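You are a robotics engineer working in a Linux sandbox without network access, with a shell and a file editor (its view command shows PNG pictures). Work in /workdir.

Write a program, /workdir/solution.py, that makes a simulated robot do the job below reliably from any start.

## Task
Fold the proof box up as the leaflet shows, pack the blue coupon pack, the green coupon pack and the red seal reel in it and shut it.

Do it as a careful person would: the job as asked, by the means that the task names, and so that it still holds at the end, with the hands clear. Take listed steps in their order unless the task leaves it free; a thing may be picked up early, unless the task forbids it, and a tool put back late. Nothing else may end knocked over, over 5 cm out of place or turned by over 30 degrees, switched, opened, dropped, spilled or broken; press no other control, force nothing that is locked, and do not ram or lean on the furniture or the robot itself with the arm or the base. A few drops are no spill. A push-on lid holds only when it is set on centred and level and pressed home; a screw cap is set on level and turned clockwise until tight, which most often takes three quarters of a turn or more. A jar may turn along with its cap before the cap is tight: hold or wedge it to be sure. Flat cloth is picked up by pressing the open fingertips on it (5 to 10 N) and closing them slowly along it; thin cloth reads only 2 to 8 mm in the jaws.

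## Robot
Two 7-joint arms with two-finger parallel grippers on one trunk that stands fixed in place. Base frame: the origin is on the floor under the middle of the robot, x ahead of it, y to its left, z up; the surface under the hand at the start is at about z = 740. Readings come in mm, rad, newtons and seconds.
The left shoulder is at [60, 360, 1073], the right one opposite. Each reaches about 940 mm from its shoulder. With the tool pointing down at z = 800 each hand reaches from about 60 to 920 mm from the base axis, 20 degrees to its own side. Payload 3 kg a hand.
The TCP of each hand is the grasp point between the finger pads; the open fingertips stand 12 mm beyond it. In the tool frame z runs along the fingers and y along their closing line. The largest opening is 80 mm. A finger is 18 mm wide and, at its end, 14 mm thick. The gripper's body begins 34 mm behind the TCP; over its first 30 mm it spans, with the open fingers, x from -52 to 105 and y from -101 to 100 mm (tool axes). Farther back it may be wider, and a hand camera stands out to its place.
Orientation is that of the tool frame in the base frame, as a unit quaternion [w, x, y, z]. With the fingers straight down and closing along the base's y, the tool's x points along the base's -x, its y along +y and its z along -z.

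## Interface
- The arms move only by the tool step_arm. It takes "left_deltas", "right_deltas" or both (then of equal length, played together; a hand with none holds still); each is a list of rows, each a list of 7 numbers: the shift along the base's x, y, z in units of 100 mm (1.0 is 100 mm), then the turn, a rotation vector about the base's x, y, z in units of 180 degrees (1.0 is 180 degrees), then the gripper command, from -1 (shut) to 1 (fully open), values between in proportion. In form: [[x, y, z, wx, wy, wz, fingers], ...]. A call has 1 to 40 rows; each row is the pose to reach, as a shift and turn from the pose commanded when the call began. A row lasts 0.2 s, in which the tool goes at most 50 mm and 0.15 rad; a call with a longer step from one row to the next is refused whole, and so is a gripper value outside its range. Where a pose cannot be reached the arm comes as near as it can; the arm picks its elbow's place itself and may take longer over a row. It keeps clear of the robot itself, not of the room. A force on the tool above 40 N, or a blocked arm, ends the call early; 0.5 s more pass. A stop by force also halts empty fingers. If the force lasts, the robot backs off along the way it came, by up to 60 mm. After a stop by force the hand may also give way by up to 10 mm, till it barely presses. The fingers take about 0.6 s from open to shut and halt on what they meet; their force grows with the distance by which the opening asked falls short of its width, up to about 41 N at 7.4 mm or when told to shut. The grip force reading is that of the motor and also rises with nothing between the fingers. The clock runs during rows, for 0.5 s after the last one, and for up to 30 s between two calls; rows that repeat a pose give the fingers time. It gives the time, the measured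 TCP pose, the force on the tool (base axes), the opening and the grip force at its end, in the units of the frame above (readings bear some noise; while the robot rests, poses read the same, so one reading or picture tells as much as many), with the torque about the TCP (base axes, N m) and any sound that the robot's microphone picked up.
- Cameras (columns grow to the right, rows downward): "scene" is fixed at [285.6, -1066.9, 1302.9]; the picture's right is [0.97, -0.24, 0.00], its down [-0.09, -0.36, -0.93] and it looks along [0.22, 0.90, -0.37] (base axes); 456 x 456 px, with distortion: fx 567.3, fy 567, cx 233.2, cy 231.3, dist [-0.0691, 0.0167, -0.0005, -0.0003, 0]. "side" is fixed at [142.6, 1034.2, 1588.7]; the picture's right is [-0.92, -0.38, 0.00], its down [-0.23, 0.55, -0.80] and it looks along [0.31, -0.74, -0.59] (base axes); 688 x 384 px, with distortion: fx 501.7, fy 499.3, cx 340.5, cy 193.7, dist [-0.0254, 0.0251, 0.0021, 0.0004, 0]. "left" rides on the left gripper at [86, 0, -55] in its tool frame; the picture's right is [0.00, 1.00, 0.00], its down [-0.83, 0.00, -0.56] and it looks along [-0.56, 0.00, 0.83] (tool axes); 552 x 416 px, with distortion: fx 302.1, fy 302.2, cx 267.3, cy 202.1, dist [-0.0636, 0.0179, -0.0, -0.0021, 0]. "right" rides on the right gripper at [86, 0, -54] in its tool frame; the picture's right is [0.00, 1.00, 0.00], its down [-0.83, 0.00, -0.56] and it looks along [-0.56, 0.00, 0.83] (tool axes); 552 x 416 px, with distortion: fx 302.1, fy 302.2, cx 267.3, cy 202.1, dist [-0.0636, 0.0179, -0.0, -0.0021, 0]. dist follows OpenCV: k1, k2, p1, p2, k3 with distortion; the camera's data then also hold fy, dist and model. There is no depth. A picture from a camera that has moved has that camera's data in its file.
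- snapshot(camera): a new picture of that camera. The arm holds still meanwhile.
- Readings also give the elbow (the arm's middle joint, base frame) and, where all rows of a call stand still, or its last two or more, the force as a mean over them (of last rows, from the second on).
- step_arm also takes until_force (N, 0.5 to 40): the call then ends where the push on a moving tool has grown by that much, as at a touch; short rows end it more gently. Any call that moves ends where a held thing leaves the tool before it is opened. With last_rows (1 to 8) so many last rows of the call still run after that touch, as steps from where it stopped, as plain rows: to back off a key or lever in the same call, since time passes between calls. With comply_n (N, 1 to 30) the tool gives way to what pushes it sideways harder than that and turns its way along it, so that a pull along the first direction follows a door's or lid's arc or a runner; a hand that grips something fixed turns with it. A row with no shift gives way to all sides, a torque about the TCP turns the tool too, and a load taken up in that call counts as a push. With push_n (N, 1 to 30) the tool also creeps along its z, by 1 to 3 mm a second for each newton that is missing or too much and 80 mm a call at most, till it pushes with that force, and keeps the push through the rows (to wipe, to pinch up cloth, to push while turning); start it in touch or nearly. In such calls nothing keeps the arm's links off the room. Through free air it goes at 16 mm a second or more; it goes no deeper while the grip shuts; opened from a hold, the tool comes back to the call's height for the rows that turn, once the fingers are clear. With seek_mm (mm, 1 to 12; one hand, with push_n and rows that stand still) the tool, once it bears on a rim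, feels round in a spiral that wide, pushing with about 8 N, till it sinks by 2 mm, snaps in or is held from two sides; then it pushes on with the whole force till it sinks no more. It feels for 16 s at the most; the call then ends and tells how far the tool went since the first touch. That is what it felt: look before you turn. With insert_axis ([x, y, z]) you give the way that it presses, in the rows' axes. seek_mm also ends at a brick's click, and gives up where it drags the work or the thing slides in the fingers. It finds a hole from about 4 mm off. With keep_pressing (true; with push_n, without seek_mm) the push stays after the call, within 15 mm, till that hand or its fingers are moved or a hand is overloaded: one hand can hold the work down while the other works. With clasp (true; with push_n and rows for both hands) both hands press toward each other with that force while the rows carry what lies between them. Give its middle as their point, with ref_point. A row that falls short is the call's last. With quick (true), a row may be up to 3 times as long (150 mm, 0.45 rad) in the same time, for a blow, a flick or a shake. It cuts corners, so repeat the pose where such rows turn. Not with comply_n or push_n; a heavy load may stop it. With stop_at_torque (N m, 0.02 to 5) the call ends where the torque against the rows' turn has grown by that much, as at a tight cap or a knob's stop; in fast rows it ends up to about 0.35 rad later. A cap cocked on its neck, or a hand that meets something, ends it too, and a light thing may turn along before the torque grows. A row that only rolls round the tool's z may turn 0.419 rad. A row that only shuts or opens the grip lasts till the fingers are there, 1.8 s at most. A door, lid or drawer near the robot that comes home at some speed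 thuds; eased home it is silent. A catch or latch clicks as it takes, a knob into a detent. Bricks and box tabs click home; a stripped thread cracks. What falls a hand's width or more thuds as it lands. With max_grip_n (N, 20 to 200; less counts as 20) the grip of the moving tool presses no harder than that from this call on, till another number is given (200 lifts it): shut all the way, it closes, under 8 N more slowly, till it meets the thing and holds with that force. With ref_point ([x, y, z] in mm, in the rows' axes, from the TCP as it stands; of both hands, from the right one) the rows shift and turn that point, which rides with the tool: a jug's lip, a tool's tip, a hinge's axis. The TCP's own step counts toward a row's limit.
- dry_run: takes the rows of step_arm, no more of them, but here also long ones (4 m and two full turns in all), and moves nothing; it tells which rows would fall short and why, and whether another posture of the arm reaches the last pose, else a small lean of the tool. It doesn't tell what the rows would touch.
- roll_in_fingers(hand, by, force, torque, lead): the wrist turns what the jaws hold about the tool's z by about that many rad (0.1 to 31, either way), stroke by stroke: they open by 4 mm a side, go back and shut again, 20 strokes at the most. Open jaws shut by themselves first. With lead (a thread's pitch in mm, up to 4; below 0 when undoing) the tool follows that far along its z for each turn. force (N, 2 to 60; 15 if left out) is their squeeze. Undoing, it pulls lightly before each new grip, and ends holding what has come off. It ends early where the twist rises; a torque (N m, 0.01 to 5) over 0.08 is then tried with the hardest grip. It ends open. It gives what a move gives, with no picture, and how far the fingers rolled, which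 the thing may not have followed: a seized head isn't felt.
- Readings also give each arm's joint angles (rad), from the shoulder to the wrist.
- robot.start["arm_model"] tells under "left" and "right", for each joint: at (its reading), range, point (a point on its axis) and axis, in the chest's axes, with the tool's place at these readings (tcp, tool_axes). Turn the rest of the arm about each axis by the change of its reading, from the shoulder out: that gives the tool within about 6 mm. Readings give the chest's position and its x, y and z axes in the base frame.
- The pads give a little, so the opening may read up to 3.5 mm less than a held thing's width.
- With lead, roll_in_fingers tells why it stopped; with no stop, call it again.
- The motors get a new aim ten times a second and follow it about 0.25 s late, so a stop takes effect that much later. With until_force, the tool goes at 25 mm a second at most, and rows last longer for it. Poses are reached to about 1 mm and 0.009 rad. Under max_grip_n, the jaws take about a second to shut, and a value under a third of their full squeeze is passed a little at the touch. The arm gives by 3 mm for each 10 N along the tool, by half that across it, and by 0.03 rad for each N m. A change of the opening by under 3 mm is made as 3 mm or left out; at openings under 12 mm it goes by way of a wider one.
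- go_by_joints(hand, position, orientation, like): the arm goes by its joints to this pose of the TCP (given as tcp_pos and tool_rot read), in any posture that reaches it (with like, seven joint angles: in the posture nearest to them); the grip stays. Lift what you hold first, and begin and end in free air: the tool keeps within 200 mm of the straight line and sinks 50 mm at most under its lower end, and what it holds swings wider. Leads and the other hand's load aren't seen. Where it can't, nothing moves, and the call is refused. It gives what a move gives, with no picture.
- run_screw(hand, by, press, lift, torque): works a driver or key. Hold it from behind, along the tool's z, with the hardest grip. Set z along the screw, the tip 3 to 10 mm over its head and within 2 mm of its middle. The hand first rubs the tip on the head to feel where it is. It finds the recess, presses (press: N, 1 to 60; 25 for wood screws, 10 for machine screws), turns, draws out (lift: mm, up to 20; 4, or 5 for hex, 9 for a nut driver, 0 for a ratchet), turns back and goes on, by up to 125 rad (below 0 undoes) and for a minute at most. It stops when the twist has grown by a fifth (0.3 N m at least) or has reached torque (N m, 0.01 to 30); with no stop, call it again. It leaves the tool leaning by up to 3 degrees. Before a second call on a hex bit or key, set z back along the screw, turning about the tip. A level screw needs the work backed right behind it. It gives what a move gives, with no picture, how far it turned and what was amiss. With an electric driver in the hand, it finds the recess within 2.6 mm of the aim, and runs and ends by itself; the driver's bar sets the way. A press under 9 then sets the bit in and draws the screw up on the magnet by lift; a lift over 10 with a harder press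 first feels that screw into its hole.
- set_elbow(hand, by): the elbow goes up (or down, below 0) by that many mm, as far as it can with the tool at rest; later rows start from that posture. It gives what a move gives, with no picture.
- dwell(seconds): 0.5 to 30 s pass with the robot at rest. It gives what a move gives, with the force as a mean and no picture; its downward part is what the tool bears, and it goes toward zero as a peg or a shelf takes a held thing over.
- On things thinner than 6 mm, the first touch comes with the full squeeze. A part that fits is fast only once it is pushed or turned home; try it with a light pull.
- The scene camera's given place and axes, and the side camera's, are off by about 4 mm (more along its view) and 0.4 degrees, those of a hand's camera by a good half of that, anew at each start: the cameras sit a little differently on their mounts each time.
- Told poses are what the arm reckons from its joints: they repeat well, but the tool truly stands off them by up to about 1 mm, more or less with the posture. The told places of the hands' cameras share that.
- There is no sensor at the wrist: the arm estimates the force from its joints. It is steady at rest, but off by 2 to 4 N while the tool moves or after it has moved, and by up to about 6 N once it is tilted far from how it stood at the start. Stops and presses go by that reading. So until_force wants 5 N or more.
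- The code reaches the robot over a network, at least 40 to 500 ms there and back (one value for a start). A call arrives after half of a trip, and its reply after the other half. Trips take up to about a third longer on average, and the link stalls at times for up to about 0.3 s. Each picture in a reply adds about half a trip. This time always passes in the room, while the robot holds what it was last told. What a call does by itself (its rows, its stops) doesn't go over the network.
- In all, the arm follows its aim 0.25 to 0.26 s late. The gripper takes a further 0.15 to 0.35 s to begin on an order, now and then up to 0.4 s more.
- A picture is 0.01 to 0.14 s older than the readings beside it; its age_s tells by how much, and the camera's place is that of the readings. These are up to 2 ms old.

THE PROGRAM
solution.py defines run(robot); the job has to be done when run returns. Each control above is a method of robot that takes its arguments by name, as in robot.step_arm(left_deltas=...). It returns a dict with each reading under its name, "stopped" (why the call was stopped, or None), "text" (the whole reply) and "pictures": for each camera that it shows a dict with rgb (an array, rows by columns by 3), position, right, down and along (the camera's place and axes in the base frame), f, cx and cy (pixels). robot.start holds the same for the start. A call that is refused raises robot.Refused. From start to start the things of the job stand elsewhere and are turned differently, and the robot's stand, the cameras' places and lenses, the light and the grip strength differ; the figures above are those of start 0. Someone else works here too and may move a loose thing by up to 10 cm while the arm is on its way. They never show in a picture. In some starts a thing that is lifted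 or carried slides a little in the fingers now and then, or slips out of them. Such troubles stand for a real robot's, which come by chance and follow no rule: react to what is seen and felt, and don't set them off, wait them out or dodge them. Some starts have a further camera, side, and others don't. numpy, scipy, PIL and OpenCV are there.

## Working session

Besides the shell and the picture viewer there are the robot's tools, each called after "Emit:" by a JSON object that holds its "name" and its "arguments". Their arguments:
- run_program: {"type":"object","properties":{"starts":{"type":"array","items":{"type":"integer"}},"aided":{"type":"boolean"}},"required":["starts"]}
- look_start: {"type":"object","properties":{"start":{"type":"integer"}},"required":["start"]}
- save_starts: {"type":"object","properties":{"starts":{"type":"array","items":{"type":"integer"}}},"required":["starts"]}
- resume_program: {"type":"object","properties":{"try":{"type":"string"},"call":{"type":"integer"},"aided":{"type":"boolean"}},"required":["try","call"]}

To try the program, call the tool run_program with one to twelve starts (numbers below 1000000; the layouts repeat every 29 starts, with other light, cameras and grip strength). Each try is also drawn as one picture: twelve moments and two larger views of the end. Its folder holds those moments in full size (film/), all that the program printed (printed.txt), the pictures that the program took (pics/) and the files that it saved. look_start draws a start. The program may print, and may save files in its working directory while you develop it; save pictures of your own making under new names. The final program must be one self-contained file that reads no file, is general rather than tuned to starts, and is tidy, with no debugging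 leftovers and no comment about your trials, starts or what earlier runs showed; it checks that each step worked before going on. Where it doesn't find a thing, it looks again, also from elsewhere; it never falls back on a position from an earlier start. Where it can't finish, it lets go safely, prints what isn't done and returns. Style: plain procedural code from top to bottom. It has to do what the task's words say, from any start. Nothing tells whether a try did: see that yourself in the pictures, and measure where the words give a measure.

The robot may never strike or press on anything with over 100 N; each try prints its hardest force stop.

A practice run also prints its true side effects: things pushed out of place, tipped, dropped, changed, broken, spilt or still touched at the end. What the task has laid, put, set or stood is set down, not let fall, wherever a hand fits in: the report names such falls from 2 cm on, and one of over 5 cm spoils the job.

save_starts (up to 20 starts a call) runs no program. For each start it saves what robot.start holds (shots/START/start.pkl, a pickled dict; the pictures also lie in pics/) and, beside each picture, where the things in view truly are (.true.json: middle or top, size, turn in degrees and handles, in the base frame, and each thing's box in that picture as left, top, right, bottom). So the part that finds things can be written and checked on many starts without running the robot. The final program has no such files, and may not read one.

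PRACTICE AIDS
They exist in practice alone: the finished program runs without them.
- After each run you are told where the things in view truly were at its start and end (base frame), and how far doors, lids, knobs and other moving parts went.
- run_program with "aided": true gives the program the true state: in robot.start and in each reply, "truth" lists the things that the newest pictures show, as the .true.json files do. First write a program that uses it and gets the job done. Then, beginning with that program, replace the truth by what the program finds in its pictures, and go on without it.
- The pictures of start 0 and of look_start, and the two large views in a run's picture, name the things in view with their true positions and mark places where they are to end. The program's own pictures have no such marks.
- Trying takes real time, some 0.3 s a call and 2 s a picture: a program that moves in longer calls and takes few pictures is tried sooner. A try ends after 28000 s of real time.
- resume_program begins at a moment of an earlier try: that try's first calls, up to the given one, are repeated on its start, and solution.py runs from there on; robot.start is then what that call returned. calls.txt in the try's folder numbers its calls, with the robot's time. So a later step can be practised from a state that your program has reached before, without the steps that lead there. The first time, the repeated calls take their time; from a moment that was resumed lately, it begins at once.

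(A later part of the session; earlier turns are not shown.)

```bash
cd /workdir; cat dev/lib2.py; cat dev/lib4.py
```

```text
import numpy as np, cv2
from scipy.spatial.transform import Rotation as Rot
S = {}
np.set_printoptions(suppress=True,precision=1)
HANDS=('left','right')
def quat2R(q): return Rot.from_quat([q[1],q[2],q[3],q[0]]).as_matrix()
def meas(h): return np.array(S['r'][h+'_tcp_pos'],float),quat2R(S['r'][h+'_tool_rot'])
def init(robot):
    S['robot']=robot; S['r']={}; S['T']={}; S['v']=0
    note(robot.start)
    if 'left_tcp_pos' not in S['r']: note(robot.dwell(seconds=0.5))
    S['cmd']={h:meas(h)+(min(80,S['r'][h+'_width']),) for h in HANDS}
def note(r):
    S['r']={**S['r'],**r}
    for t in r.get('truth',[]) or []: S['T'][t['name'].replace('proof box ','')]=t
def vec(d): return np.array([np.cos(np.radians(d)),np.sin(np.radians(d)),0.])
def rz(d): return Rot.from_euler('z',d,degrees=True).as_matrix()
UP=np.array([0,0,1.])
def hand(head,toward=0,lean=0):
    x=vec(head)
    return Rot.from_rotvec(vec(toward+90)*np.radians(lean)).as_matrix()@np.column_stack([x,np.cross(-UP,x),-UP])
def setbox(x,y,yaw):
    S['o']=np.array([x,y,740.]); S['B']=rz(yaw)
PIV={'right front ear':(115.5,-83),'left front ear':(-115.5,-83),'right side':(91.5,0),'left side':(-91.5,0),'front wall':(0,-86.5),'back wall':(0,86.5)}
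def truebox(r):
    T={t['name'].replace('proof box ',''):t for t in r['truth']}
    P=[(0,0)] if 'proof box' in T else []; Q=[T['proof box']['centre'][:2]] if P else []
    for n in ('right side','left side','front wall','back wall'):
        if n in T: P.append(PIV[n]); Q.append(T[n]['pivot'][:2])
    if 'lid' in T and abs(T.get('back wall',{'now':9})['now'])<3: P.append((0,134.5)); Q.append(T['lid']['pivot'][:2])
    if 'lid flap' in T and abs(T['lid flap']['pivot'][2]-741.5)<3: P.append((0,297.7)); Q.append(T['lid flap']['pivot'][:2])
    if len(P)<3: return None
    P=np.array(P,float)@[1,1j]; Q=np.array(Q,float)@[1,1j]
    e=np.sum((Q-Q.mean())*np.conj(P-P.mean())); e/=abs(e); o=Q.mean()-e*P.mean()
    return o.real,o.imag,np.degrees(np.angle(e))
def W(p,R,w,at=(0,0,12)):
    R=S['B']@R
    return (S['o']+S['B']@np.array(p,float)-R@np.array(at,float),R,w)
def inbox(h,at=(0,0,12)):
    p,R=meas(h); return S['B'].T@(p+R@np.array(at,float)-S['o'])
def play(left=None,right=None,step=40,turn=0.14,tag='',**kw):
    ways={h:(w if isinstance(w,list) else [w]) for h,w in (('left',left),('right',right)) if w is not None}
    n=max(len(w) for w in ways.values())
    for h in ways: ways[h]=[S['cmd'][h]]+ways[h]+[ways[h][-1]]*(n-len(ways[h]))
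    seq={h:[] for h in ways}
    for i in range(n):
        k=1
        for w in ways.values():
            k=max(k,np.linalg.norm(w[i+1][0]-w[i][0])/step,Rot.from_matrix(w[i+1][1]@w[i][1].T).magnitude()/turn)
        k=int(np.ceil(k-1e-6))
        for h,w in ways.items():
            rv=Rot.from_matrix(w[i+1][1]@w[i][1].T).as_rotvec()
            for j in range(1,k+1):
                t=j/k
                seq[h].append((w[i][0]*(1-t)+w[i+1][0]*t,Rot.from_rotvec(rv*t).as_matrix()@w[i][1],w[i][2]*(1-t)+w[i+1][2]*t))
    m=len(next(iter(seq.values())))
    for a in range(0,m,40):
        args={}
        for h in seq:
            p0,R0,_=S['cmd'][h]
            args[h+'_deltas']=[[float(v) for v in list((p-p0)/100)+list(Rot.from_matrix(R@R0.T).as_rotvec()/np.pi)+[np.clip(w/40-1,-1,1)]] for p,R,w in seq[h][a:a+40]]
        r=S['robot'].step_arm(**args,**kw); note(r)
        short='out of reach' in r['text']
        for h in seq:
            S['cmd'][h]=seq[h][a:a+40][-1]
            if r['stopped'] or 'push_n' in kw or 'comply_n' in kw or short: S['cmd'][h]=meas(h)+(S['cmd'][h][2],)
        if r['stopped'] or short: break
    extra=[l for l in r['text'].split('\n') if not l.startswith(('time','left_','right_','chest','stopped','left joints','right joints','stops so far','truth'))]
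    bad=short or (r['stopped'] and 'as much' not in r['stopped'])
    for h in (seq if (tag or S['v'] or bad or any('click' in l or 'thud' in l for l in extra)) else []):
        e=meas(h)[0]-seq[h][-1][0]
        print(f"[{r['time']:.0f}] {tag} {h[0]} tip",np.round(inbox(h),1),'err',np.round(S['B'].T@e,1),'rot %.1f'%np.degrees(Rot.from_matrix(meas(h)[1]@seq[h][-1][1].T).magnitude()),'F',np.round(S['B'].T@np.array(r[h+'_force']),1),'w',r[h+'_width'],('TOUCH' if 'as much as was asked' in r['stopped'] else r['stopped'][:90]) if r['stopped'] else '',*[l[:150] for l in extra])
    if bad and S.get('strict',1): look('scene'); raise SystemExit
    return r
def go(h,wp,**kw): return play(**{h:wp},**kw)
def here(h,d=(0,0,0),w=None):
    p,R,w0=S['cmd'][h]; return (p+S['B']@np.array(d,float),R,w0 if w is None else w)
def look(cam='scene',tag='',update=False):
    r=S['robot'].snapshot(camera=cam); note(r)
    if 'truth' in r:
        seen={t['name'].replace('proof box ','') for t in r['truth']}
        b=truebox(r)
        print('   TRUE',tag,np.round(b,1) if b else None,'tilt',S['T'].get('proof box',{}).get('tilt'),' '.join((''.join(x[0] for x in k.split()) if k not in('lid',) else k)+'=%d'%round(t['now']) for k,t in sorted(S['T'].items()) if 'now' in t and k in seen and abs(t['now'])>0.6))
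        if update and b: setbox(*b)
    return r
def touch(h,wp,step=1.5,f=6,tag=''): return go(h,wp,until_force=f,step=step,tag=tag)
def press(h,n=22): go(h,[here(h)]*3,push_n=n,keep_pressing=True,insert_axis=[0,0,-1])
def rise(h,z=110):
    go(h,here(h,[0,0,8]),step=4); go(h,[here(h,[0,0,max(0,z-inbox(h)[2])])]*2); S['cmd'][h]=meas(h)+(S['cmd'][h][2],)
def hold(h,x,y,head,toward,lean,w=80,z=110):
    R=hand(head,toward,lean); at=(-9 if abs((head-toward)%360-180)<45 else 0,0,12)
    go(h,[W([x,y,z],R,w,at),W([x,y,14],R,w,at)]); go(h,W([x,y,7],R,w,at),step=4); touch(h,W([x,y,-3],R,w,at)); press(h)
def rot(axis,deg): return Rot.from_rotvec(np.array(axis,float)*np.radians(deg)).as_matrix()
def crack(h,holder,H,out,Lp,head,pre=5,top=50,z0=110,w=80,side=1,curl=0):
    n=vec(out); t=vec(out+90)*side; H=np.array([*H,0.]); R0=hand(head,out,0.5); half=w/2+14
    fx=-9 if vec(head)@n>0 else 9; fy=half*np.sign(R0[:,1]@t); A=(fx,fy,12); B=(fx,-fy,12)
    skew=np.degrees(5/(2*half))
    def P(r,z,yaw=skew,drop=0,at=A,lean=0):
        R=rot(vec(out+90),lean)@rot(n*side,np.degrees(np.arcsin(drop/(2*half))))@rot(UP*side,yaw)@R0
        return W(H+n*r+UP*z+t*(half if at is A else -half),R,w,at)
    go(h,[P(Lp+7,z0),P(Lp+7,12)]); go(h,P(Lp+7,4,drop=-1),step=4)
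    touch(h,P(Lp+7,-5,drop=-1)); z=inbox(h,A)[2]+0.4
    go(h,P(Lp+7,z,drop=-1)); f0=np.array(S['r'][h+'_force'])
    def F(): return (S['r'][h+'_force']-f0)@S['B']@n
    press(holder)
    touch(h,P(Lp-10,z,drop=-1),f=7,step=2); e=(inbox(h,A)-H)@n
    def reach(dz): return e-Lp+np.sqrt((Lp-pre)**2-dz*dz)
    go(h,[P(e-pre*k,z,drop=-1) for k in (.3,.57,.85,1)]); fs=[F()]
    for dz in (2,4.5,8,12):
        go(h,P(reach(dz),z+dz,drop=dz-3),step=2); fs.append(F())
    if S.get('peek'): look(h,'12')
    r=reach(12)
    go(h,[P(r,z+12,skew/2,9),P(r,z+12,0,9)]); fs.append(F())
    go(h,[P(r,z+3,-skew/2,9,B),P(r+1,z+3,-skew,9,B)]); fs.append(F())
    print('crack z %.1f e %.1f'%(z,e-Lp),np.round(fs))
    if S.get('peek'): look(h,'B')
    way=[]
    for a in np.linspace(np.degrees(12/Lp),top,9)[1:]:
        rr=Lp-2-curl*a/top; way.append(P(e-Lp+rr*np.cos(np.radians(a))-1.5,z+rr*np.sin(np.radians(a))-10,-skew,9,B,lean=0))
    go(h,way,step=8)
    if S.get('peek'): look(h,'held')
    go(h,here(h,n*(Lp*(1-np.cos(np.radians(top)))+12)+UP*5),step=10)
def push(h,H,out,Lp,head,zend,lean=8,wait=6,z0=110,w=0):
    n=vec(out); H=np.array([*H,0]); at=(-9 if vec(head)@n>0 else 9,0,12)
    def P(u,z,l=lean): return W(H+n*u+UP*z,hand(head,out,l),w,at)
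    go(h,[P(Lp+10,z0),P(Lp+10,20)]); go(h,P(Lp+8,6),step=8)
    way=[P(Lp*np.cos(a)+1.5*np.sin(a),max(6,Lp*np.sin(a)-10)) for a in np.radians(np.arange(15,91,12.5))]
    uend=-np.sqrt(Lp**2-(zend-1)**2)
    for a in np.radians(np.arange(100,180,10)):
        if (Lp-9)*np.sin(a)<zend: break
        way.append(P((Lp-9)*np.cos(a),(Lp-9)*np.sin(a),lean/2))
    k=len(way)
    way+=[P(uend+5,zend,0),P(uend-3,zend,0),P(uend-9,zend,0)]
    go(h,way,step=8,tag='push')
    if wait: note(S['robot'].dwell(seconds=wait))
    if S.get('peek'): look(h,'held')
    go(h,way[-2:4:-1]+[P(Lp*.6,Lp*.8)],step=12); go(h,here(h,n*10+UP*30))
def ear(h,sx,sy,head,top=155,z=32,wait=3,z0=110):
    R=hand(head)
    def P(u,v,w,zz=z): return W([sx*(91.5-u),sy*(83+v),zz],R,w)
    def K(a,r):
        c,s=np.cos(np.radians(a)),np.sin(np.radians(a))
        return r*s-1.5*c,r*c+1.5*s+9
    go(h,[P(-38,42,0,z0),P(-38,42,0,z+22)]); go(h,P(-38,42,0),step=12)
    way=[P(-27,42,0)]+[P(K(a,34)[0]-14,K(a,34)[1],0) for a in range(0,91,15)]+[P(15,10.5,70)]+[P(10,10.5,70)]*4
    for a,r,g in ((100,43,25),(110,41,18),(120,39,12),(128,38,8),(136,38,5),(143,38,3),(149,38,2),(top,38,1.5)):
        u,v=K(a,r); way.append(P((u-g)/2,v,u+g))
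    go(h,way+[way[-1]]*2,tag='ear')
    if wait: note(S['robot'].dwell(seconds=wait))
    if S.get('peek'): look(h,'held')
    w=u+g
    go(h,[P((u-g)/2,v,w+12)]*2+[P((u-g)/2+20*t,v,w+12+(68-w)*t) for t in (.25,.5,.75,1,1,1)])
    go(h,here(h,UP*45))
def roll(h,X=0,head=180,z0=110):
    def P(yin,z,w,lean=0):
        R=hand(head,270,lean); return W([X,yin,z],R,w,(0,w/2*np.sign(R[1,1]),12))
    go(h,[P(-215,z0,0,15),P(-215,25,0,15)]); go(h,P(-212,10,0,15),step=8)
    way=[]
    for a in range(10,91,8):
        c,s=np.cos(np.radians(a)),np.sin(np.radians(a))
        way.append(P(-86.5-98*c-1.5*s-14,max(10,98*s-11),0,15*min(1,(90-a)/30)))
    go(h,way,tag='up')
    if S.get('peek'): look(h,'up')
    def K(a,r):
        c,s=np.cos(np.radians(a)),np.sin(np.radians(a)); t=np.radians(a/2)
        return -86.5+6.8*np.sin(t)+r*s-1.5*c,49.5+6.8*np.cos(t)+r*c+1.5*s
    way=[P(K(a,32+a/8)[0]-14,K(a,32+a/8)[1],0) for a in range(10,91,10)]
    go(h,way,tag='over')
    if S.get('peek'): look(h,'over')
    y,z=K(90,31)
    go(h,[P(y,z,w) for w in (15,30,45,56,56,56,56)])
    way=[]
    for a,g in ((100,16),(110,12),(120,7),(130,3),(140,1),(150,0),(160,0),(168,0),(175,0),(180,0)):
        y,z=K(a,31+(a-90)/20); way.append(P(y,z,y+88+g))
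    k=0
    for i in range(14):
        r=go(h,way[k:],until_force=14,step=4,tag='down')
        if S.get('peek'): look(h,'down')
        if not r['stopped']: break
        z=inbox(h)[2]; k=max(0,int(np.sum([p[0][2]-752>z for p in way]))-1)
        go(h,here(h,UP*3))
    go(h,[here(h,w=0)]*4,tag='pinch')
    if S.get('peek'): look(h,'pinch')
def crack(h,holder,H,out,Lp,head,top=55,z0=110,w=60,side=1,curl=0,force=10):
    n=vec(out); t=vec(out+90)*side; H=np.array([*H,0.]); R0=hand(head,out,0.5); half=w/2+14
    fx=-9 if vec(head)@n>0 else 9; fy=half*np.sign(R0[:,1]@t); A=(fx,fy,12); B=(fx,-fy,12)
    skew=np.degrees(5/(2*half)); pre=force/1.8
    def P(r,z,yaw=skew,drop=0,at=A):
        R=rot(n*side,np.degrees(np.arcsin(drop/(2*half))))@rot(UP*side,yaw)@R0
        return W(H+n*r+UP*z+t*(half if at is A else -half),R,w,at)
    go(h,[P(Lp+7,z0),P(Lp+7,12)]); go(h,P(Lp+7,4,drop=-1),step=4)
    touch(h,P(Lp+7,-5,drop=-1)); z=inbox(h,A)[2]+0.4
    go(h,P(Lp+6,z,drop=-1)); f0=np.array(S['r'][h+'_force'])
    def F(): return (S['r'][h+'_force']-f0)@S['B']@n
    press(holder)
    r=Lp-3; fs=[]
    for k in range(4):
        go(h,P(r,z,drop=-1),step=2); fs.append(F())
        if F()>force-1.5 or k==3: break
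        r-=min(3.5,(force-F())/1.8)
    e=r+pre
    def reach(dz): return e-Lp+np.sqrt((Lp-pre)**2-dz*dz)
    for dz in (2,4.5,8,12):
        go(h,P(reach(dz),z+dz,drop=dz-3),step=2); fs.append(F()); spy(h,A,B)
    r=reach(12)
    go(h,[P(r,z+12,skew/2,9),P(r,z+12,0,9)]); fs.append(F()); spy(h,A,B)
    go(h,[P(r,z+3,-skew/2,9,B),P(r+1,z+3,-skew,9,B)]); fs.append(F()); spy(h,A,B)
    print('crack z %.1f e %.1f'%(z,e-Lp),np.round(fs))
    way=[]; a0=np.degrees(12/Lp)
    for a in np.linspace(a0,top,9)[1:]:
        k=min(1,(a-a0)/25); rr=Lp-4*(1-k)-curl*a/top
        way.append(P(e-Lp+rr*np.cos(np.radians(a)),z+Lp*np.sin(np.radians(a))-9+2*k,-skew,9,B))
    for i in range(0,8,2): go(h,way[i:i+2],step=8); spy(h,A,B)
    if S.get('peek'): look(h,'held')
    go(h,here(h,n*(Lp*(1-np.cos(np.radians(top)))+12)+UP*5),step=10)
def push(h,H,out,Lp,head,top,lean=8,wait=6,z0=110):
    n=vec(out); H=np.array([*H,0]); d=hand(head).T@-n; at=(9*d[0],14*d[1],12)
    def P(u,z,l=lean): return W(H+n*u+UP*z,hand(head,out,l),0,at)
    go(h,[P(Lp+10,z0),P(Lp+10,20)]); go(h,P(Lp+8,4),step=8)
    way=[P(Lp*np.cos(a)+1.5*np.sin(a),max(4,Lp*np.sin(a)-10)) for a in np.radians(np.arange(15,91,12.5))]
    r=Lp-9
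    for a in np.radians(np.linspace(100,top,9)):
        way.append(P(r*np.cos(a)+1.5*np.sin(a),1.5+r*np.sin(a)-1.5*np.cos(a),lean/2))
    go(h,way,step=8,tag='push')
    if wait: note(S['robot'].dwell(seconds=wait))
    if S.get('peek'): look(h,'held')
    go(h,way[-2:4:-1]+[P(Lp*.6,Lp*.8)],step=12); go(h,here(h,n*10+UP*30))
def roll(h,X=0,head=180,z0=110):
    def P(yin,z,w,lean=0):
        R=hand(head,270,lean); return W([X,yin,z],R,w,(0,w/2*np.sign(R[1,1]),12))
    go(h,[P(-220,z0,0,15),P(-220,25,0,15)]); go(h,P(-215,10,0,15),step=8)
    way=[]
    for a in range(10,91,8):
        c,s=np.cos(np.radians(a)),np.sin(np.radians(a))
        way.append(P(-86.5-100*c-1.5*s-14,max(10,100*s-13),0,15*min(1,(90-a)/30)))
    go(h,way,tag='up')
    if S.get('peek'): look(h,'up')
    def K(a,r):
        c,s=np.cos(np.radians(a)),np.sin(np.radians(a)); t=np.radians(a/2)
        return -86.5+6.8*np.sin(t)+r*s-1.5*c,49.5+6.8*np.cos(t)+r*c+1.5*s
    way=[P(K(a,32+a/8)[0]-14,K(a,32+a/8)[1],0) for a in range(10,91,10)]
    go(h,way,tag='over')
    if S.get('peek'): look(h,'over')
    y,z=K(90,31)
    go(h,[P(y,z,w) for w in (15,30,45,56,56,56,56)])
    way=[]
    for a,g,r in ((100,16,32),(110,12,33),(120,8,34),(130,5,35),(140,3,37),(148,2,39),(154,2,41),(158,2,42)):
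        y,z=K(a,r); way.append(P(y,z,y+88+g))
    k=0
    for i in range(8):
        r=go(h,way[k:],until_force=16,step=4,tag='down')
        if S.get('peek'): look(h,'down')
        if not r['stopped']: break
        z=inbox(h)[2]; k=max(0,int(np.sum([p[0][2]-752>z for p in way]))-1)
        go(h,here(h,UP*3))
def latch(h,X=0,head=180):
    def Q(y,z,w): return W([X,y,z],hand(head),w)
    y0=inbox(h)[1]; w0=S['cmd'][h][2]
    go(h,[Q(y0+(-83-y0)*t,10,w0*(1-t)+6*t) for t in (.25,.5,.75,1)]+[Q(-83,10,0)]*2,tag='pinch')
    look(h,'pinch')
    touch(h,Q(-83,2,0),f=25,tag='palm'); look(h,'palm')
def drag(h,y,head,pose,depth=4):
    R=hand(head); go(h,[W([0,y,110],R,80),W([0,y,14],R,80)]); go(h,W([0,y,7],R,80),step=4); touch(h,W([0,y,-3],R,80)); z=inbox(h)[2]-depth
    go(h,W([0,y,z],R,80),step=2,tag='pressed')
    a=np.array([*S['o'][:2],np.degrees(np.arctan2(S['B'][1,0],S['B'][0,0]))]); way=[]
    for t in np.linspace(0,1,7)[1:]:
        setbox(*(a+(np.array(pose)-a)*t)); way.append(W([0,y,z],R,80))
    go(h,way[:3],step=8,turn=0.05,tag='half'); go(h,way[3:],step=8,turn=0.05,tag='dragged'); rise(h)
def spy(h,A,B):
    if not S.get('spy'): return
    note(S['robot'].snapshot(camera=h)); t=S['T'][S['spy']]
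    print('  spy',t['now'],'pivot',S['B'].T@(np.array(t['pivot'])-S['o']),'A',inbox(h,A),'B',inbox(h,B),'F',S['B'].T@np.array(S['r'][h+'_force']))
```

```bash
cd /workdir; cat dev/lib5.py; echo ------; cat dev/e2_front.py; echo -----; cat dev/e4.py; echo -----; cat dev/e5.py
```

```text
def hold(h,x,y,head,toward,lean,w=80,z=110,top=3):
    R=hand(head,toward,lean); at=(9*np.round(vec(head)@vec(toward)) if lean else 0,0,12)
    go(h,[W([x,y,z],R,w,at),W([x,y,top+11],R,w,at)]); go(h,W([x,y,top+4],R,w,at),step=4); touch(h,W([x,y,top-6],R,w,at)); press(h)
def fold(h,holder,H,out,Lp,head,top,lean=28,z0=80,w=46,side=1,force=10,wait=6,lift=7.5):
    n=vec(out); t=vec(out+90)*side; H=np.array([*H,0.]); R0=hand(head,out,0.5); half=w/2+14
    fx=-9 if vec(head)@n>0 else 9; fy=half*np.sign(R0[:,1]@t); A=(fx,fy,12); B=(fx,-fy,12)
    skew=np.degrees(5/(2*half)); pre=force/1.8
    def P(r,z,yaw=skew,drop=0,at=A,l=0):
        R=rot(vec(out+90),l)@rot(n*side,np.degrees(np.arcsin(drop/(2*half))))@rot(UP*side,yaw)@R0
        return W(H+n*r+UP*z+t*(half if at is A else -half),R,w,at)
    go(h,[P(Lp+7,z0),P(Lp+7,12)]); go(h,P(Lp+7,4,drop=-1),step=4)
    touch(h,P(Lp+7,-5,drop=-1)); z=inbox(h,A)[2]+0.4
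    go(h,P(Lp+6,z,drop=-1)); f0=np.array(S['r'][h+'_force'])
    def F(): return (S['r'][h+'_force']-f0)@S['B']@n
    press(holder)
    r=Lp-3; fs=[]
    for k in range(4):
        go(h,P(r,z,drop=-1),step=2); fs.append(F())
        if F()>force-1.5 or k==3: break
        r-=min(3.5,(force-F())/1.8)
    e=r+pre-Lp
    def reach(dz): return e+np.sqrt((Lp-pre)**2-(0.85*dz)**2)
    for dz in (2,4.5,lift):
        go(h,P(reach(dz),z+dz,drop=dz-1.2),step=2); fs.append(F())
    spy(h,A,B); r=reach(lift); d=lift-1.2
    go(h,[P(r,z+lift,skew/2,d),P(r,z+lift,0,d)]); fs.append(F())
    go(h,[P(r,z+1.2,-skew/2,d,B),P(r,z+1.2,-skew,d,B)]); fs.append(F()); spy(h,A,B)
    way=[]; a0=np.degrees(np.arcsin((lift-1)/Lp))
    for a in [a0+4,a0+9,a0+15,a0+22,40,48,56,64,72,81,90]:
        k=np.clip((a-25)/45,0,1); c,s=np.cos(np.radians(a)),np.sin(np.radians(a))
        way.append(P(e+(Lp-pre*(1-k))*c+1.5*s,z+Lp*s-(lift-2.2)*(1-k)-9.5*k,-skew*(1-k),d*(1-k),B,5*k))
    for p in way[:4]: go(h,p,step=3); fs.append(F()); spy(h,A,B)
    print('crack z %.1f e %.1f'%(z,e),np.round(fs))
    r=Lp-9
    for a in np.linspace(100,top,9):
        c,s=np.cos(np.radians(a)),np.sin(np.radians(a))
        way.append(P(e/2+r*c+1.5*s,z+1+r*s-1.5*c,0,0,B,5+(lean-5)*min(1,(a-90)/45)))
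    go(h,way[4:],step=8,tag='push')
    if wait: note(S['robot'].dwell(seconds=wait))
    if S.get('peek'): look(h,'held')
    go(h,way[-2:9:-1]+[P(Lp*.6,Lp*.8,0,0,B,5),P(Lp*.6+10,z0,0,0,B,0)],step=12)
def shift(h,pose,head=180):
    R=hand(head)
    go(h,[W([0,-83,90],R,26),W([0,-83,27],R,26)]); go(h,[here(h,w=0)]*3,max_grip_n=25,tag='grip')
    setbox(*pose); go(h,[W([0,-83,27.5],R,0)]*2,step=20,tag='shift'); go(h,[here(h,w=26)]*3,max_grip_n=200); go(h,here(h,UP*70))
def crack2(h,holder,H,out,Lp,head,z0=80,w=46,side=1,force=10,lift=7.5,off=7):
    n=vec(out); t=vec(out+90)*side; H=np.array([*H,0.]); R0=hand(head,out,0.5); half=w/2+14
    fx=-9 if vec(head)@n>0 else 9; fy=half*np.sign(R0[:,1]@t); A=(fx,fy,12); B=(fx,-fy,12)
    skew=np.degrees(5/(2*half)); pre=force/1.8
    def P(r,z,yaw=skew,drop=0,at=A,l=0):
        R=rot(vec(out+90),l)@rot(n*side,np.degrees(np.arcsin(drop/(2*half))))@rot(UP*side,yaw)@R0
        return W(H+n*r+UP*z+t*(half if at is A else -half),R,w,at)
    go(h,[P(Lp+off,z0),P(Lp+off,12)]); go(h,P(Lp+off,4,drop=-1),step=4)
    touch(h,P(Lp+off,-5,drop=-1)); z=inbox(h,A)[2]+0.4
    go(h,P(Lp+off-1,z,drop=-1)); f0=np.array(S['r'][h+'_force'])
    def F(): return (S['r'][h+'_force']-f0)@S['B']@n
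    press(holder)
    r=Lp-2; fs=[]
    for k in range(4):
        go(h,P(r,z,drop=-1),step=2); fs.append(F())
        if F()>force-1.5 or k==3: break
        r-=min(3.,(force-F())/1.8)
    e=r+pre-Lp
    def reach(dz): return e+np.sqrt((Lp-pre)**2-(0.85*dz)**2)
    for dz in (2,4.5,lift):
        go(h,P(reach(dz),z+dz,drop=dz-1.2),step=2); fs.append(F())
    spy(h,A,B); r=reach(lift); d=lift-1.2
    go(h,[P(r,z+lift,skew/2,d),P(r,z+lift,0,d)]); fs.append(F())
    go(h,[P(r,z+1.2,-skew/2,d,B),P(r,z+1.2,-skew,d,B)]); fs.append(F()); spy(h,A,B)
    print('crack z %.1f e %.1f'%(z,e),np.round(fs))
    return (lambda u,zz,k,l:P(e*(1-k)+u,z+zz,-skew*(1-k),d*(1-k),B,l)),pre
def free(h,d=(0,0,17)):
    go(h,here(h,d),step=5); S['cmd'][h]=meas(h)+(S['cmd'][h][2],)
def pack(h,name,X,Y,size):
    t=S['T'][name]; c=np.array(t['centre'][:2]); head=(t['yaw']-90)%180+90 if 'pack' in name else 180
    def P(z,w): return (np.array([*c,740+z+12]),hand(head),w)
    go(h,[P(130,80),P(40,80)]); go(h,P(6,80),step=12); go(h,[P(6,0)]*4,max_grip_n=25,tag='grip')
    f0=S['robot'].dwell(seconds=1)[h+'_force']
    go(h,P(100,0),step=25); print('weight',np.array(S['robot'].dwell(seconds=1)[h+'_force']),f0)
    R=hand(180); go(h,[W([X,Y,100],R,0)]*2,step=30); go(h,W([X,Y,20],R,0),step=20); go(h,W([X,Y,9.5],R,0),step=4,tag='set')
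    go(h,[here(h,w=size+7)]*3,max_grip_n=200); go(h,here(h,UP*110),step=25)
def close(L,F):
    hold(F,0,-85,270,270,40,top=51)
    S['spy']='lid flap'
    P,pre=crack2(L,F,(0,86.5),90,212,90,force=7,off=28)
    def K(a):
        b=np.radians(np.interp(a,[0,30,90,130,180],[0,15,62,88,90])); c,s=np.cos(np.radians(a)),np.sin(np.radians(a))
        lean=np.interp(a,[2,17,30,90,130,150,180],[0,20,45,45,30,15,8]); ov=np.interp(a,[2,12,30,60,135,180],[5.5,6,18,18,105,105]); k=np.clip((a-10)/20,0,1)
        d=np.radians(max(a,90-lean)); rr=164-pre*(1-k)
        return P(48*np.cos(b)+rr*c+1.5*s-ov*np.cos(d),1+48*np.sin(b)+rr*s-1.5*c-ov*np.sin(d),k,lean)
    for a in (4,7,11): go(L,K(a),step=5)
    go(L,[K(a) for a in (17,23,30)],step=12)
    go(L,[K(a) for a in range(40,91,10)],step=25,tag='90'); look(F)
    go(L,[K(a) for a in range(100,131,10)],step=25,tag='130'); look(F)
    def G(y,z): return W([0,y,z],hand(270,270,40),80,(-9,0,12))
    free(F,[0,-6,17]); go(F,G(-125,72),tag='back'); look(F,'free',update=True)
    go(L,[K(a) for a in (140,150,158,164)],step=6,tag='164'); look(F,'164',update=True)
    go(F,[G(-100,68),G(-74,68)],step=4,tag='push'); look(F,'push',update=True)
    go(L,K(173),step=2,tag='173'); look(F,'173',update=True)
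    go(F,G(-125,72)); look(F,'free',update=True)
    go(L,K(180),step=2,until_force=20,tag='180'); look(F,'180')
    touch(L,here(L,[0,0,-12]),f=20,tag='press'); look(F,'pressed'); note(S['robot'].dwell(seconds=20))
    free(L); look(F); go(L,here(L,UP*100)); look(F)
    note(S['robot'].dwell(seconds=30)); look(F,'off'); look('scene')
------
def run(robot):
    init(robot); setbox(510,-61,0.75); S['peek']=0
    L,F='left','right'
    play(left=W([0,150,150],hand(220),80),right=W([-150,0,130],hand(180),60))
    hold(L,0,35,270,90,40)
    crack(F,L,(-91.5,0),180,48,180,side=-1); look(F,update=True)
    go(F,[here(F,UP*80),W([-120,-130,120],hand(180),60),W([150,-130,120],hand(180),60)])
    crack(F,L,(91.5,0),0,48,180); look(F,update=True)
    go(F,here(F,UP*80)); rise(L)
    hold(L,0,180,270,90,40); S['peek']=1
    push(F,(91.5,45),0,48,180,154,wait=10); look(F,update=True); rise(F)
    push(F,(-91.5,45),180,48,180,154,wait=30); look(F,update=True); rise(F); S['peek']=0
    rise(L); hold(L,0,205,270,90,40)
    go(F,W([-60,0,130],hand(270),0)); look(F,update=True)
    for sx,sy in ((-1,1),(1,1),(1,-1),(-1,-1)):
        ear(F,sx,sy,270,top=152 if sy>0 else 143); rise(F)
    look(F,update=True)
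    rise(L); go(F,W([0,-230,130],hand(270),0)); go(L,W([0,100,130],hand(180),0)); hold(L,0,30,180,90,8,w=0)
    look(L,update=True)
    crack(F,L,(0,-86.5),270,103.8,270,top=60,curl=4,w=80,force=8); look(F); rise(F); rise(L)
    go(L,W([0,215,120],hand(220),80)); hold(L,0,215,270,90,40); look(L,update=True); S['peek']=1
    roll(F); latch(F)
    go(F,[here(F,w=30)]*3); look(F); rise(F); look(F)
-----
def run(robot):
    init(robot); setbox(514,-60.4,1.0); S['peek']=0
    L,F='left','right'
    R=hand(180)
    free(L); rise(L); go(F,W([-50,-300,130],R,80)); look('scene'); look(F)
    pack(L,'blue coupon pack',25,41,48); pack(L,'green coupon pack',25,-26,48); go(L,W([100,330,130],R,60))
    pack(F,'red seal reel',-52,0,52)
    shift(F,(510,-215,0)); look(F,update=True)
    play(left=W([140,300,130],R,46),right=W([-100,150,130],R,80))
    hold(F,-45,222,180,180,20)
    fold(L,F,(87,228),0,40,180,158); look(L,update=True); rise(F,80)
    go(F,W([-150,200,80],R,46))
    hold(L,45,232,180,0,20,z=80)
    fold(F,L,(-87,228),180,40,180,158); look(F,update=True); rise(L)
    go(L,W([0,380,130],hand(90),60)); go(F,W([-50,100,130],hand(270),80))
    hold(F,0,200,270,270,15)
    fold(L,F,(0,297.7),90,38.8,90,120,lean=22); look(L,update=True); rise(F)
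    close(L,F)
-----
def run(robot):
    init(robot); setbox(514,-60.4,1.0); S['peek']=0
    L,F='left','right'
    R=hand(180)
    free(L); rise(L); go(L,W([0,330,130],hand(90),46)); go(F,W([0,-83,130],R,26))
    shift(F,(510,-114,0)); look(F,update=True)
    hold(F,0,-85,270,270,40,top=51)
    P,pre=crack2(L,F,(0,86.5),90,250,90,force=6)
    def K(a):
        b=np.radians(np.interp(a,[0,30,86,115,180],[0,20,69,90,90])); c,s=np.cos(np.radians(a)),np.sin(np.radians(a))
        lean=np.interp(a,[2,17,30,90,130],[0,20,45,45,30]); ov=np.interp(a,[2,10,25,60,110],[5.5,6,20,25,150]); k=np.clip((a-10)/20,0,1)
        d=np.radians(max(a,90-lean)); rr=202-pre*(1-k)
        return P(48*np.cos(b)+rr*c+1.5*s-ov*np.cos(d),1+48*np.sin(b)+rr*s-1.5*c-ov*np.sin(d),k,lean)
    for a in (3.5,6,9): go(L,K(a),step=5)
    look(F,'9')
    go(L,[K(a) for a in (15,20,25)],step=12); look(F,'25')
    go(L,[K(a) for a in (35,45,55,65)],step=25); look(F,'65')
    go(L,[K(a) for a in (75,85,95)],step=25); look(F,'95')
    go(L,[K(a) for a in (102,110)],step=25); look(F,'110')
    go(L,[K(a) for a in (100,90,80,70,60,50)],step=25); look(F,'50')
    go(L,W([0,340,130],hand(90,90,30),46)); look(F,'off'); look('scene')
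    go(L,[W([0,340,270],hand(90),80),W([0,200,270],hand(90),80)]); go(L,W([0,200,60],hand(90),80),step=20); look(F,'60')
    hold(L,0,200,90,0,0,z=60); look(F,'flat'); note(robot.dwell(seconds=5))
    free(L); rise(L,150); look(F,'up'); free(F); rise(F); look(F,'free'); look(L); look('scene')
```

```bash
cd /workdir; cat dev/cam.py; cat dev/mont.py; cat dev/lay.py; python3 dev/lay.py; cat shots/3/pics/000_scene.true.json 2>/dev/null | head -c 2500; ls shots/3 shots/3/pics
```

```text
import numpy as np,cv2,json
def load(path):
    c=json.load(open(path+'.json'))
    c={k:(np.array(v) if isinstance(v,list) else v) for k,v in c.items()}
    c['rgb']=cv2.imread(path+'.png')[:,:,::-1].copy()
    return c
def project(c,P):
    P=np.asarray(P,float); d=P-c['position']
    z=d@c['along']; x=d@c['right']/z; y=d@c['down']/z
    k1,k2,p1,p2,k3=c['dist']; r2=x*x+y*y; g=1+k1*r2+k2*r2*r2+k3*r2**3
    xd=x*g+2*p1*x*y+p2*(r2+2*x*x); yd=y*g+p1*(r2+2*y*y)+2*p2*x*y
    return np.stack([c['f']*xd+c['cx'],c['fy']*yd+c['cy']],-1)
def rectify(c,o,ex,ey,xr,yr,s):
    xs=np.arange(xr[0],xr[1],1/s); ys=np.arange(yr[0],yr[1],1/s)
    P=np.array(o)+xs[None,:,None]*np.array(ex)+ys[:,None,None]*np.array(ey)
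    uv=project(c,P).astype(np.float32)
    return cv2.remap(c['rgb'],uv[...,0],uv[...,1],cv2.INTER_CUBIC)
import sys,glob,cv2,numpy as np,os
# usage: mont.py run cols scale pattern-or-indices...
run=sys.argv[1]
d=sorted(glob.glob('runs/*'))[-1] if run=='last' else glob.glob(f'runs/{int(run):03d}_*')[0]
cols=int(sys.argv[2]); sc=float(sys.argv[3])
allf=sorted(f for f in glob.glob(d+'/pics/*.png') if not os.path.basename(f).startswith('000'))
fs=[]
for a in sys.argv[4:]:
    if ':' in a:
        i,j=a.split(':'); fs+=allf[int(i) if i else None:int(j) if j else None]
    elif a.lstrip('-').isdigit(): fs.append(allf[int(a)])
    else: fs+=sorted(glob.glob(d+'/'+a))
ims=[]
for f in fs:
    im=cv2.imread(f)
    if 'left' in f or 'right' in f: im=im[::-1,::-1]
    im=np.clip(im*min(2.0,125/max(1,np.median(im))),0,255).astype(np.uint8)
    im=cv2.resize(im,None,fx=sc,fy=sc,interpolation=cv2.INTER_CUBIC if sc>1 else cv2.INTER_AREA)
    cv2.putText(im,os.path.basename(f)[:-4],(4,16),0,0.55,(0,255,255),2); ims.append(im)
H=max(i.shape[0] for i in ims); Wd=max(i.shape[1] for i in ims)
rows=(len(ims)+cols-1)//cols
o=np.zeros((rows*H,cols*Wd,3),np.uint8)
for k,i in enumerate(ims): o[k//cols*H:k//cols*H+i.shape[0],k%cols*Wd:k%cols*Wd+i.shape[1]]=i
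cv2.imwrite('dev/a.png',o); print(d,o.shape,len(allf))
import json,glob,numpy as np,pickle
def truth(s):
    T={}
    for f in glob.glob(f'shots/{s}/pics/*.true.json'):
        for t in json.load(open(f))['things']: T[t['name']]=t
    return T
if __name__=='__main__':
  for s in range(29):
    T=truth(s)
    b=T['proof box']; a=np.radians(b['yaw']); c=np.array(b['centre'][:2])
    R=np.array([[np.cos(a),-np.sin(a)],[np.sin(a),np.cos(a)]])
    f=lambda p:(R.T@(np.array(p[:2])-c)).round().astype(int).tolist()
    o=[s,c.astype(int).tolist(),int(b['yaw'])]
    for n in ('leaflet','blue coupon pack','green coupon pack','red seal reel'):
        o.append(n[0]+str(f(T[n]['centre'])+([int((T[n]['yaw']-b['yaw']+(90 if n=='leaflet' else 0)+90)%180-90)] if n[0]!='r' else [])) if n in T else '-')
    print(*o,[n for n in T if not n.startswith(('proof','leaflet','blue c','green c','red s'))])
0 [574, 46] -25 - b[-239, 256, 82] g[-7, 377, -20] r[89, -290] []
1 [389, 32] 3 l[368, 4, -12] b[-44, 440, 43] g[259, 284, 6] r[164, -367] []
2 [470, -186] -17 - b[-150, 429, -86] g[-158, 578, -20] r[192, -225] []
3 [687, -70] 11 - b[1, 556, -84] g[184, 413, 57] r[-144, -229] []
4 [588, -153] 26 - b[128, 364, -48] g[407, 263, -69] r[-207, -347] []
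5 [540, -49] -14 - b[-152, 345, -40] g[-21, 422, 79] r[127, -279] []
6 [540, 8] 28 - b[128, 353, 45] g[324, 149, 87] r[-48, -356] []
7 [498, -153] 30 l[335, -144, -24] b[199, 422, -63] g[393, 257, 87] r[-102, -264] []
8 [451, -193] -6 - b[149, 386, -5] g[4, 515, 54] r[-104, -238] []
9 [449, -12] -20 - b[191, 442, 32] g[-67, 368, 12] r[161, -204] []
10 [547, 122] -171 - b[48, -289, 67] g[-97, -259, -29] r[83, 426] []
11 [628, -116] 0 - b[-134, 430, -9] g[-4, 538, -74] r[-102, -243] []
12 [548, -133] 24 - b[177, 426, -14] g[398, 252, 16] r[-145, -358] []
13 [529, 58] -32 l[349, 67, 29] b[-205, 280, 72] g[-42, 429, 72] r[166, -220] []
14 [497, -33] -29 - b[-223, 368, -31] g[-85, 461, 58] r[98, -244] []
15 [541, -58] 2 - b[-19, 388, -39] g[203, 349, 70] r[-80, -260] []
16 [607, -224] -13 l[239, 188, 8] b[-30, 488, 67] g[-229, 444, 75] r[-152, -228] []
17 [546, -36] 39 - b[212, 369, 81] g[435, 291, 9] r[-112, -224] []
18 [629, -157] -7 - b[-17, 488, -89] g[87, 463, 59] r[158, -187] []
19 [505, -220] -15 l[273, 261, 12] b[-175, 421, 56] g[-24, 467, -74] r[202, -248] []
20 [483, -173] 23 - b[229, 373, 32] g[90, 397, 53] r[-189, -169] []
21 [426, -175] -9 - b[-93, 424, 85] g[111, 483, -46] r[163, -220] []
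22 [510, -61] 1 l[284, -118, -8] b[-73, 397, -51] g[218, 337, -21] r[-54, -358] []
23 [379, -131] -10 l[252, 314, 17] b[-122, 453, 58] g[-155, 590, 76] r[146, -190] []
24 [457, -14] 3 - b[6, 477, 35] g[152, 463, 72] r[-1, -280] []
25 [434, -100] -10 l[316, 170, 17] b[-159, 508, 0] g[84, 472, 11] r[174, -279] []
26 [654, -23] 2 - b[7, 413, 61] g[115, 387, -59] r[-68, -321] []
27 [614, -26] 50 - b[347, 132, -6] g[315, 388, -58] r[-262, -199] []
28 [550, -106] 20 l[232, -169, -7] b[36, 394, 10] g[76, 494, -29] r[-159, -234] []
{"time_s": 0.0, "things": [{"name": "proof box", "centre": [687.0, -70.0, 741.0], "size": [183.0, 173.0, 3.0], "yaw": 11.0, "tilt": 0, "foot_top_z": [740.0, 743.0], "box": [221, 266, 344, 309]}, {"name": "blue coupon pack", "centre": [582.0, 476.0, 750.0], "size": [95.0, 48.0, 21.0], "yaw": 107.0, "tilt": 0, "foot_top_z": [740.0, 761.0], "box": [146, 224, 176, 238]}, {"name": "proof box inside", "top": [687.0, -68.0, 743.0], "size": [156.0, 136.0], "yaw": 11.0}, {"name": "green coupon pack", "centre": [789.0, 371.0, 750.0], "size": [95.0, 48.0, 21.0], "yaw": 68.0, "tilt": 0, "foot_top_z": [740.0, 761.0], "box": [228, 224, 246, 239]}, {"name": "red seal reel", "centre": [589.0, -322.0, 751.0], "size": [52.0, 52.0, 22.0], "yaw": 131.0, "tilt": 0, "foot_top_z": [740.0, 762.0], "box": [293, 328, 330, 358]}, {"name": "proof box lid flap", "centre": [627.0, 242.0, 741.0], "handles": [[625.0, 254.0, 741.0]], "moves": "turns", "axis": [0.98, 0.19, 0.0], "pivot": [631.0, 222.0, 741.0], "now": 0.0, "shut_open": [90.0, 0.0], "box": [174, 245, 231, 257]}, {"name": "proof box left lid wing", "centre": [542.0, 126.0, 741.0], "handles": [[526.0, 134.0, 741.0]], "moves": "turns", "axis": [-0.19, 0.98, 0.0], "pivot": [561.0, 126.0, 741.0], "now": 0.0, "shut_open": [90.0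, 0.0], "box": [164, 258, 208, 276]}, {"name": "proof box lid", "centre": [646.0, 142.0, 741.0], "moves": "turns", "axis": [0.98, 0.19, 0.0], "pivot": [661.0, 62.0, 741.0], "now": 0.0, "shut_open": [90.0, 0.0], "box": [174, 247, 272, 275]}, {"name": "proof box left side", "centre": [573.0, -92.0, 741.0], "moves": "turns", "axis": [-0.19, 0.98, 0.0], "pivot": [597.0, -87.0, 741.0], "now": 0.0, "shut_open": [90.0, 0.0], "box": [202, 282, 273, 316]}, {"name": "proof box left front ear", "centre": [595.0, -202.0, 741.0], "handles": [[608.0, -223.0, 741.0]], "moves": "turns", "axis": [-0.98, -0.19, 0.0], "pivot": [588.0, -174.0, 741.0], "now": -0.0, "shut_open": [90.0, 0.0], "box": [253, 308, 295, 326]}, {"name": "proof box right lid wing", "centre": [749.0, 165.0, 741.0], "handles": [[760.0, 179.0, 741.0]], "moves": "turns", "axis": [0.19, -0.98, 0.0], "pivot": [731.0, 159.0, 741.0], "now": 0.0, "shut_open": [90.0, 0.0], "box": [236, 247, 274, 261]}, {"name": "proof box left back ear", "centre": [553.0, 16.0, 741.0], "handles": [[558.0, 38.0, 741.0]], "moves": "turns", "axis": [0.98, 0.19, 0.0], "pivot": [557.0, -10.0, 741.0], "now": 0.0, "shut_open": [90.0, 0.0], "box": [193, 275, 220, 287]}, {"name": "proof boshots/3:
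pics
start.pkl

shots/3/pics:
000_left.json
000_left.png
000_left.true.json
000_right.json
000_right.png
000_right.true.json
000_scene.json
000_scene.png
000_scene.true.json
000_side.json
000_side.png
000_side.true.json
```

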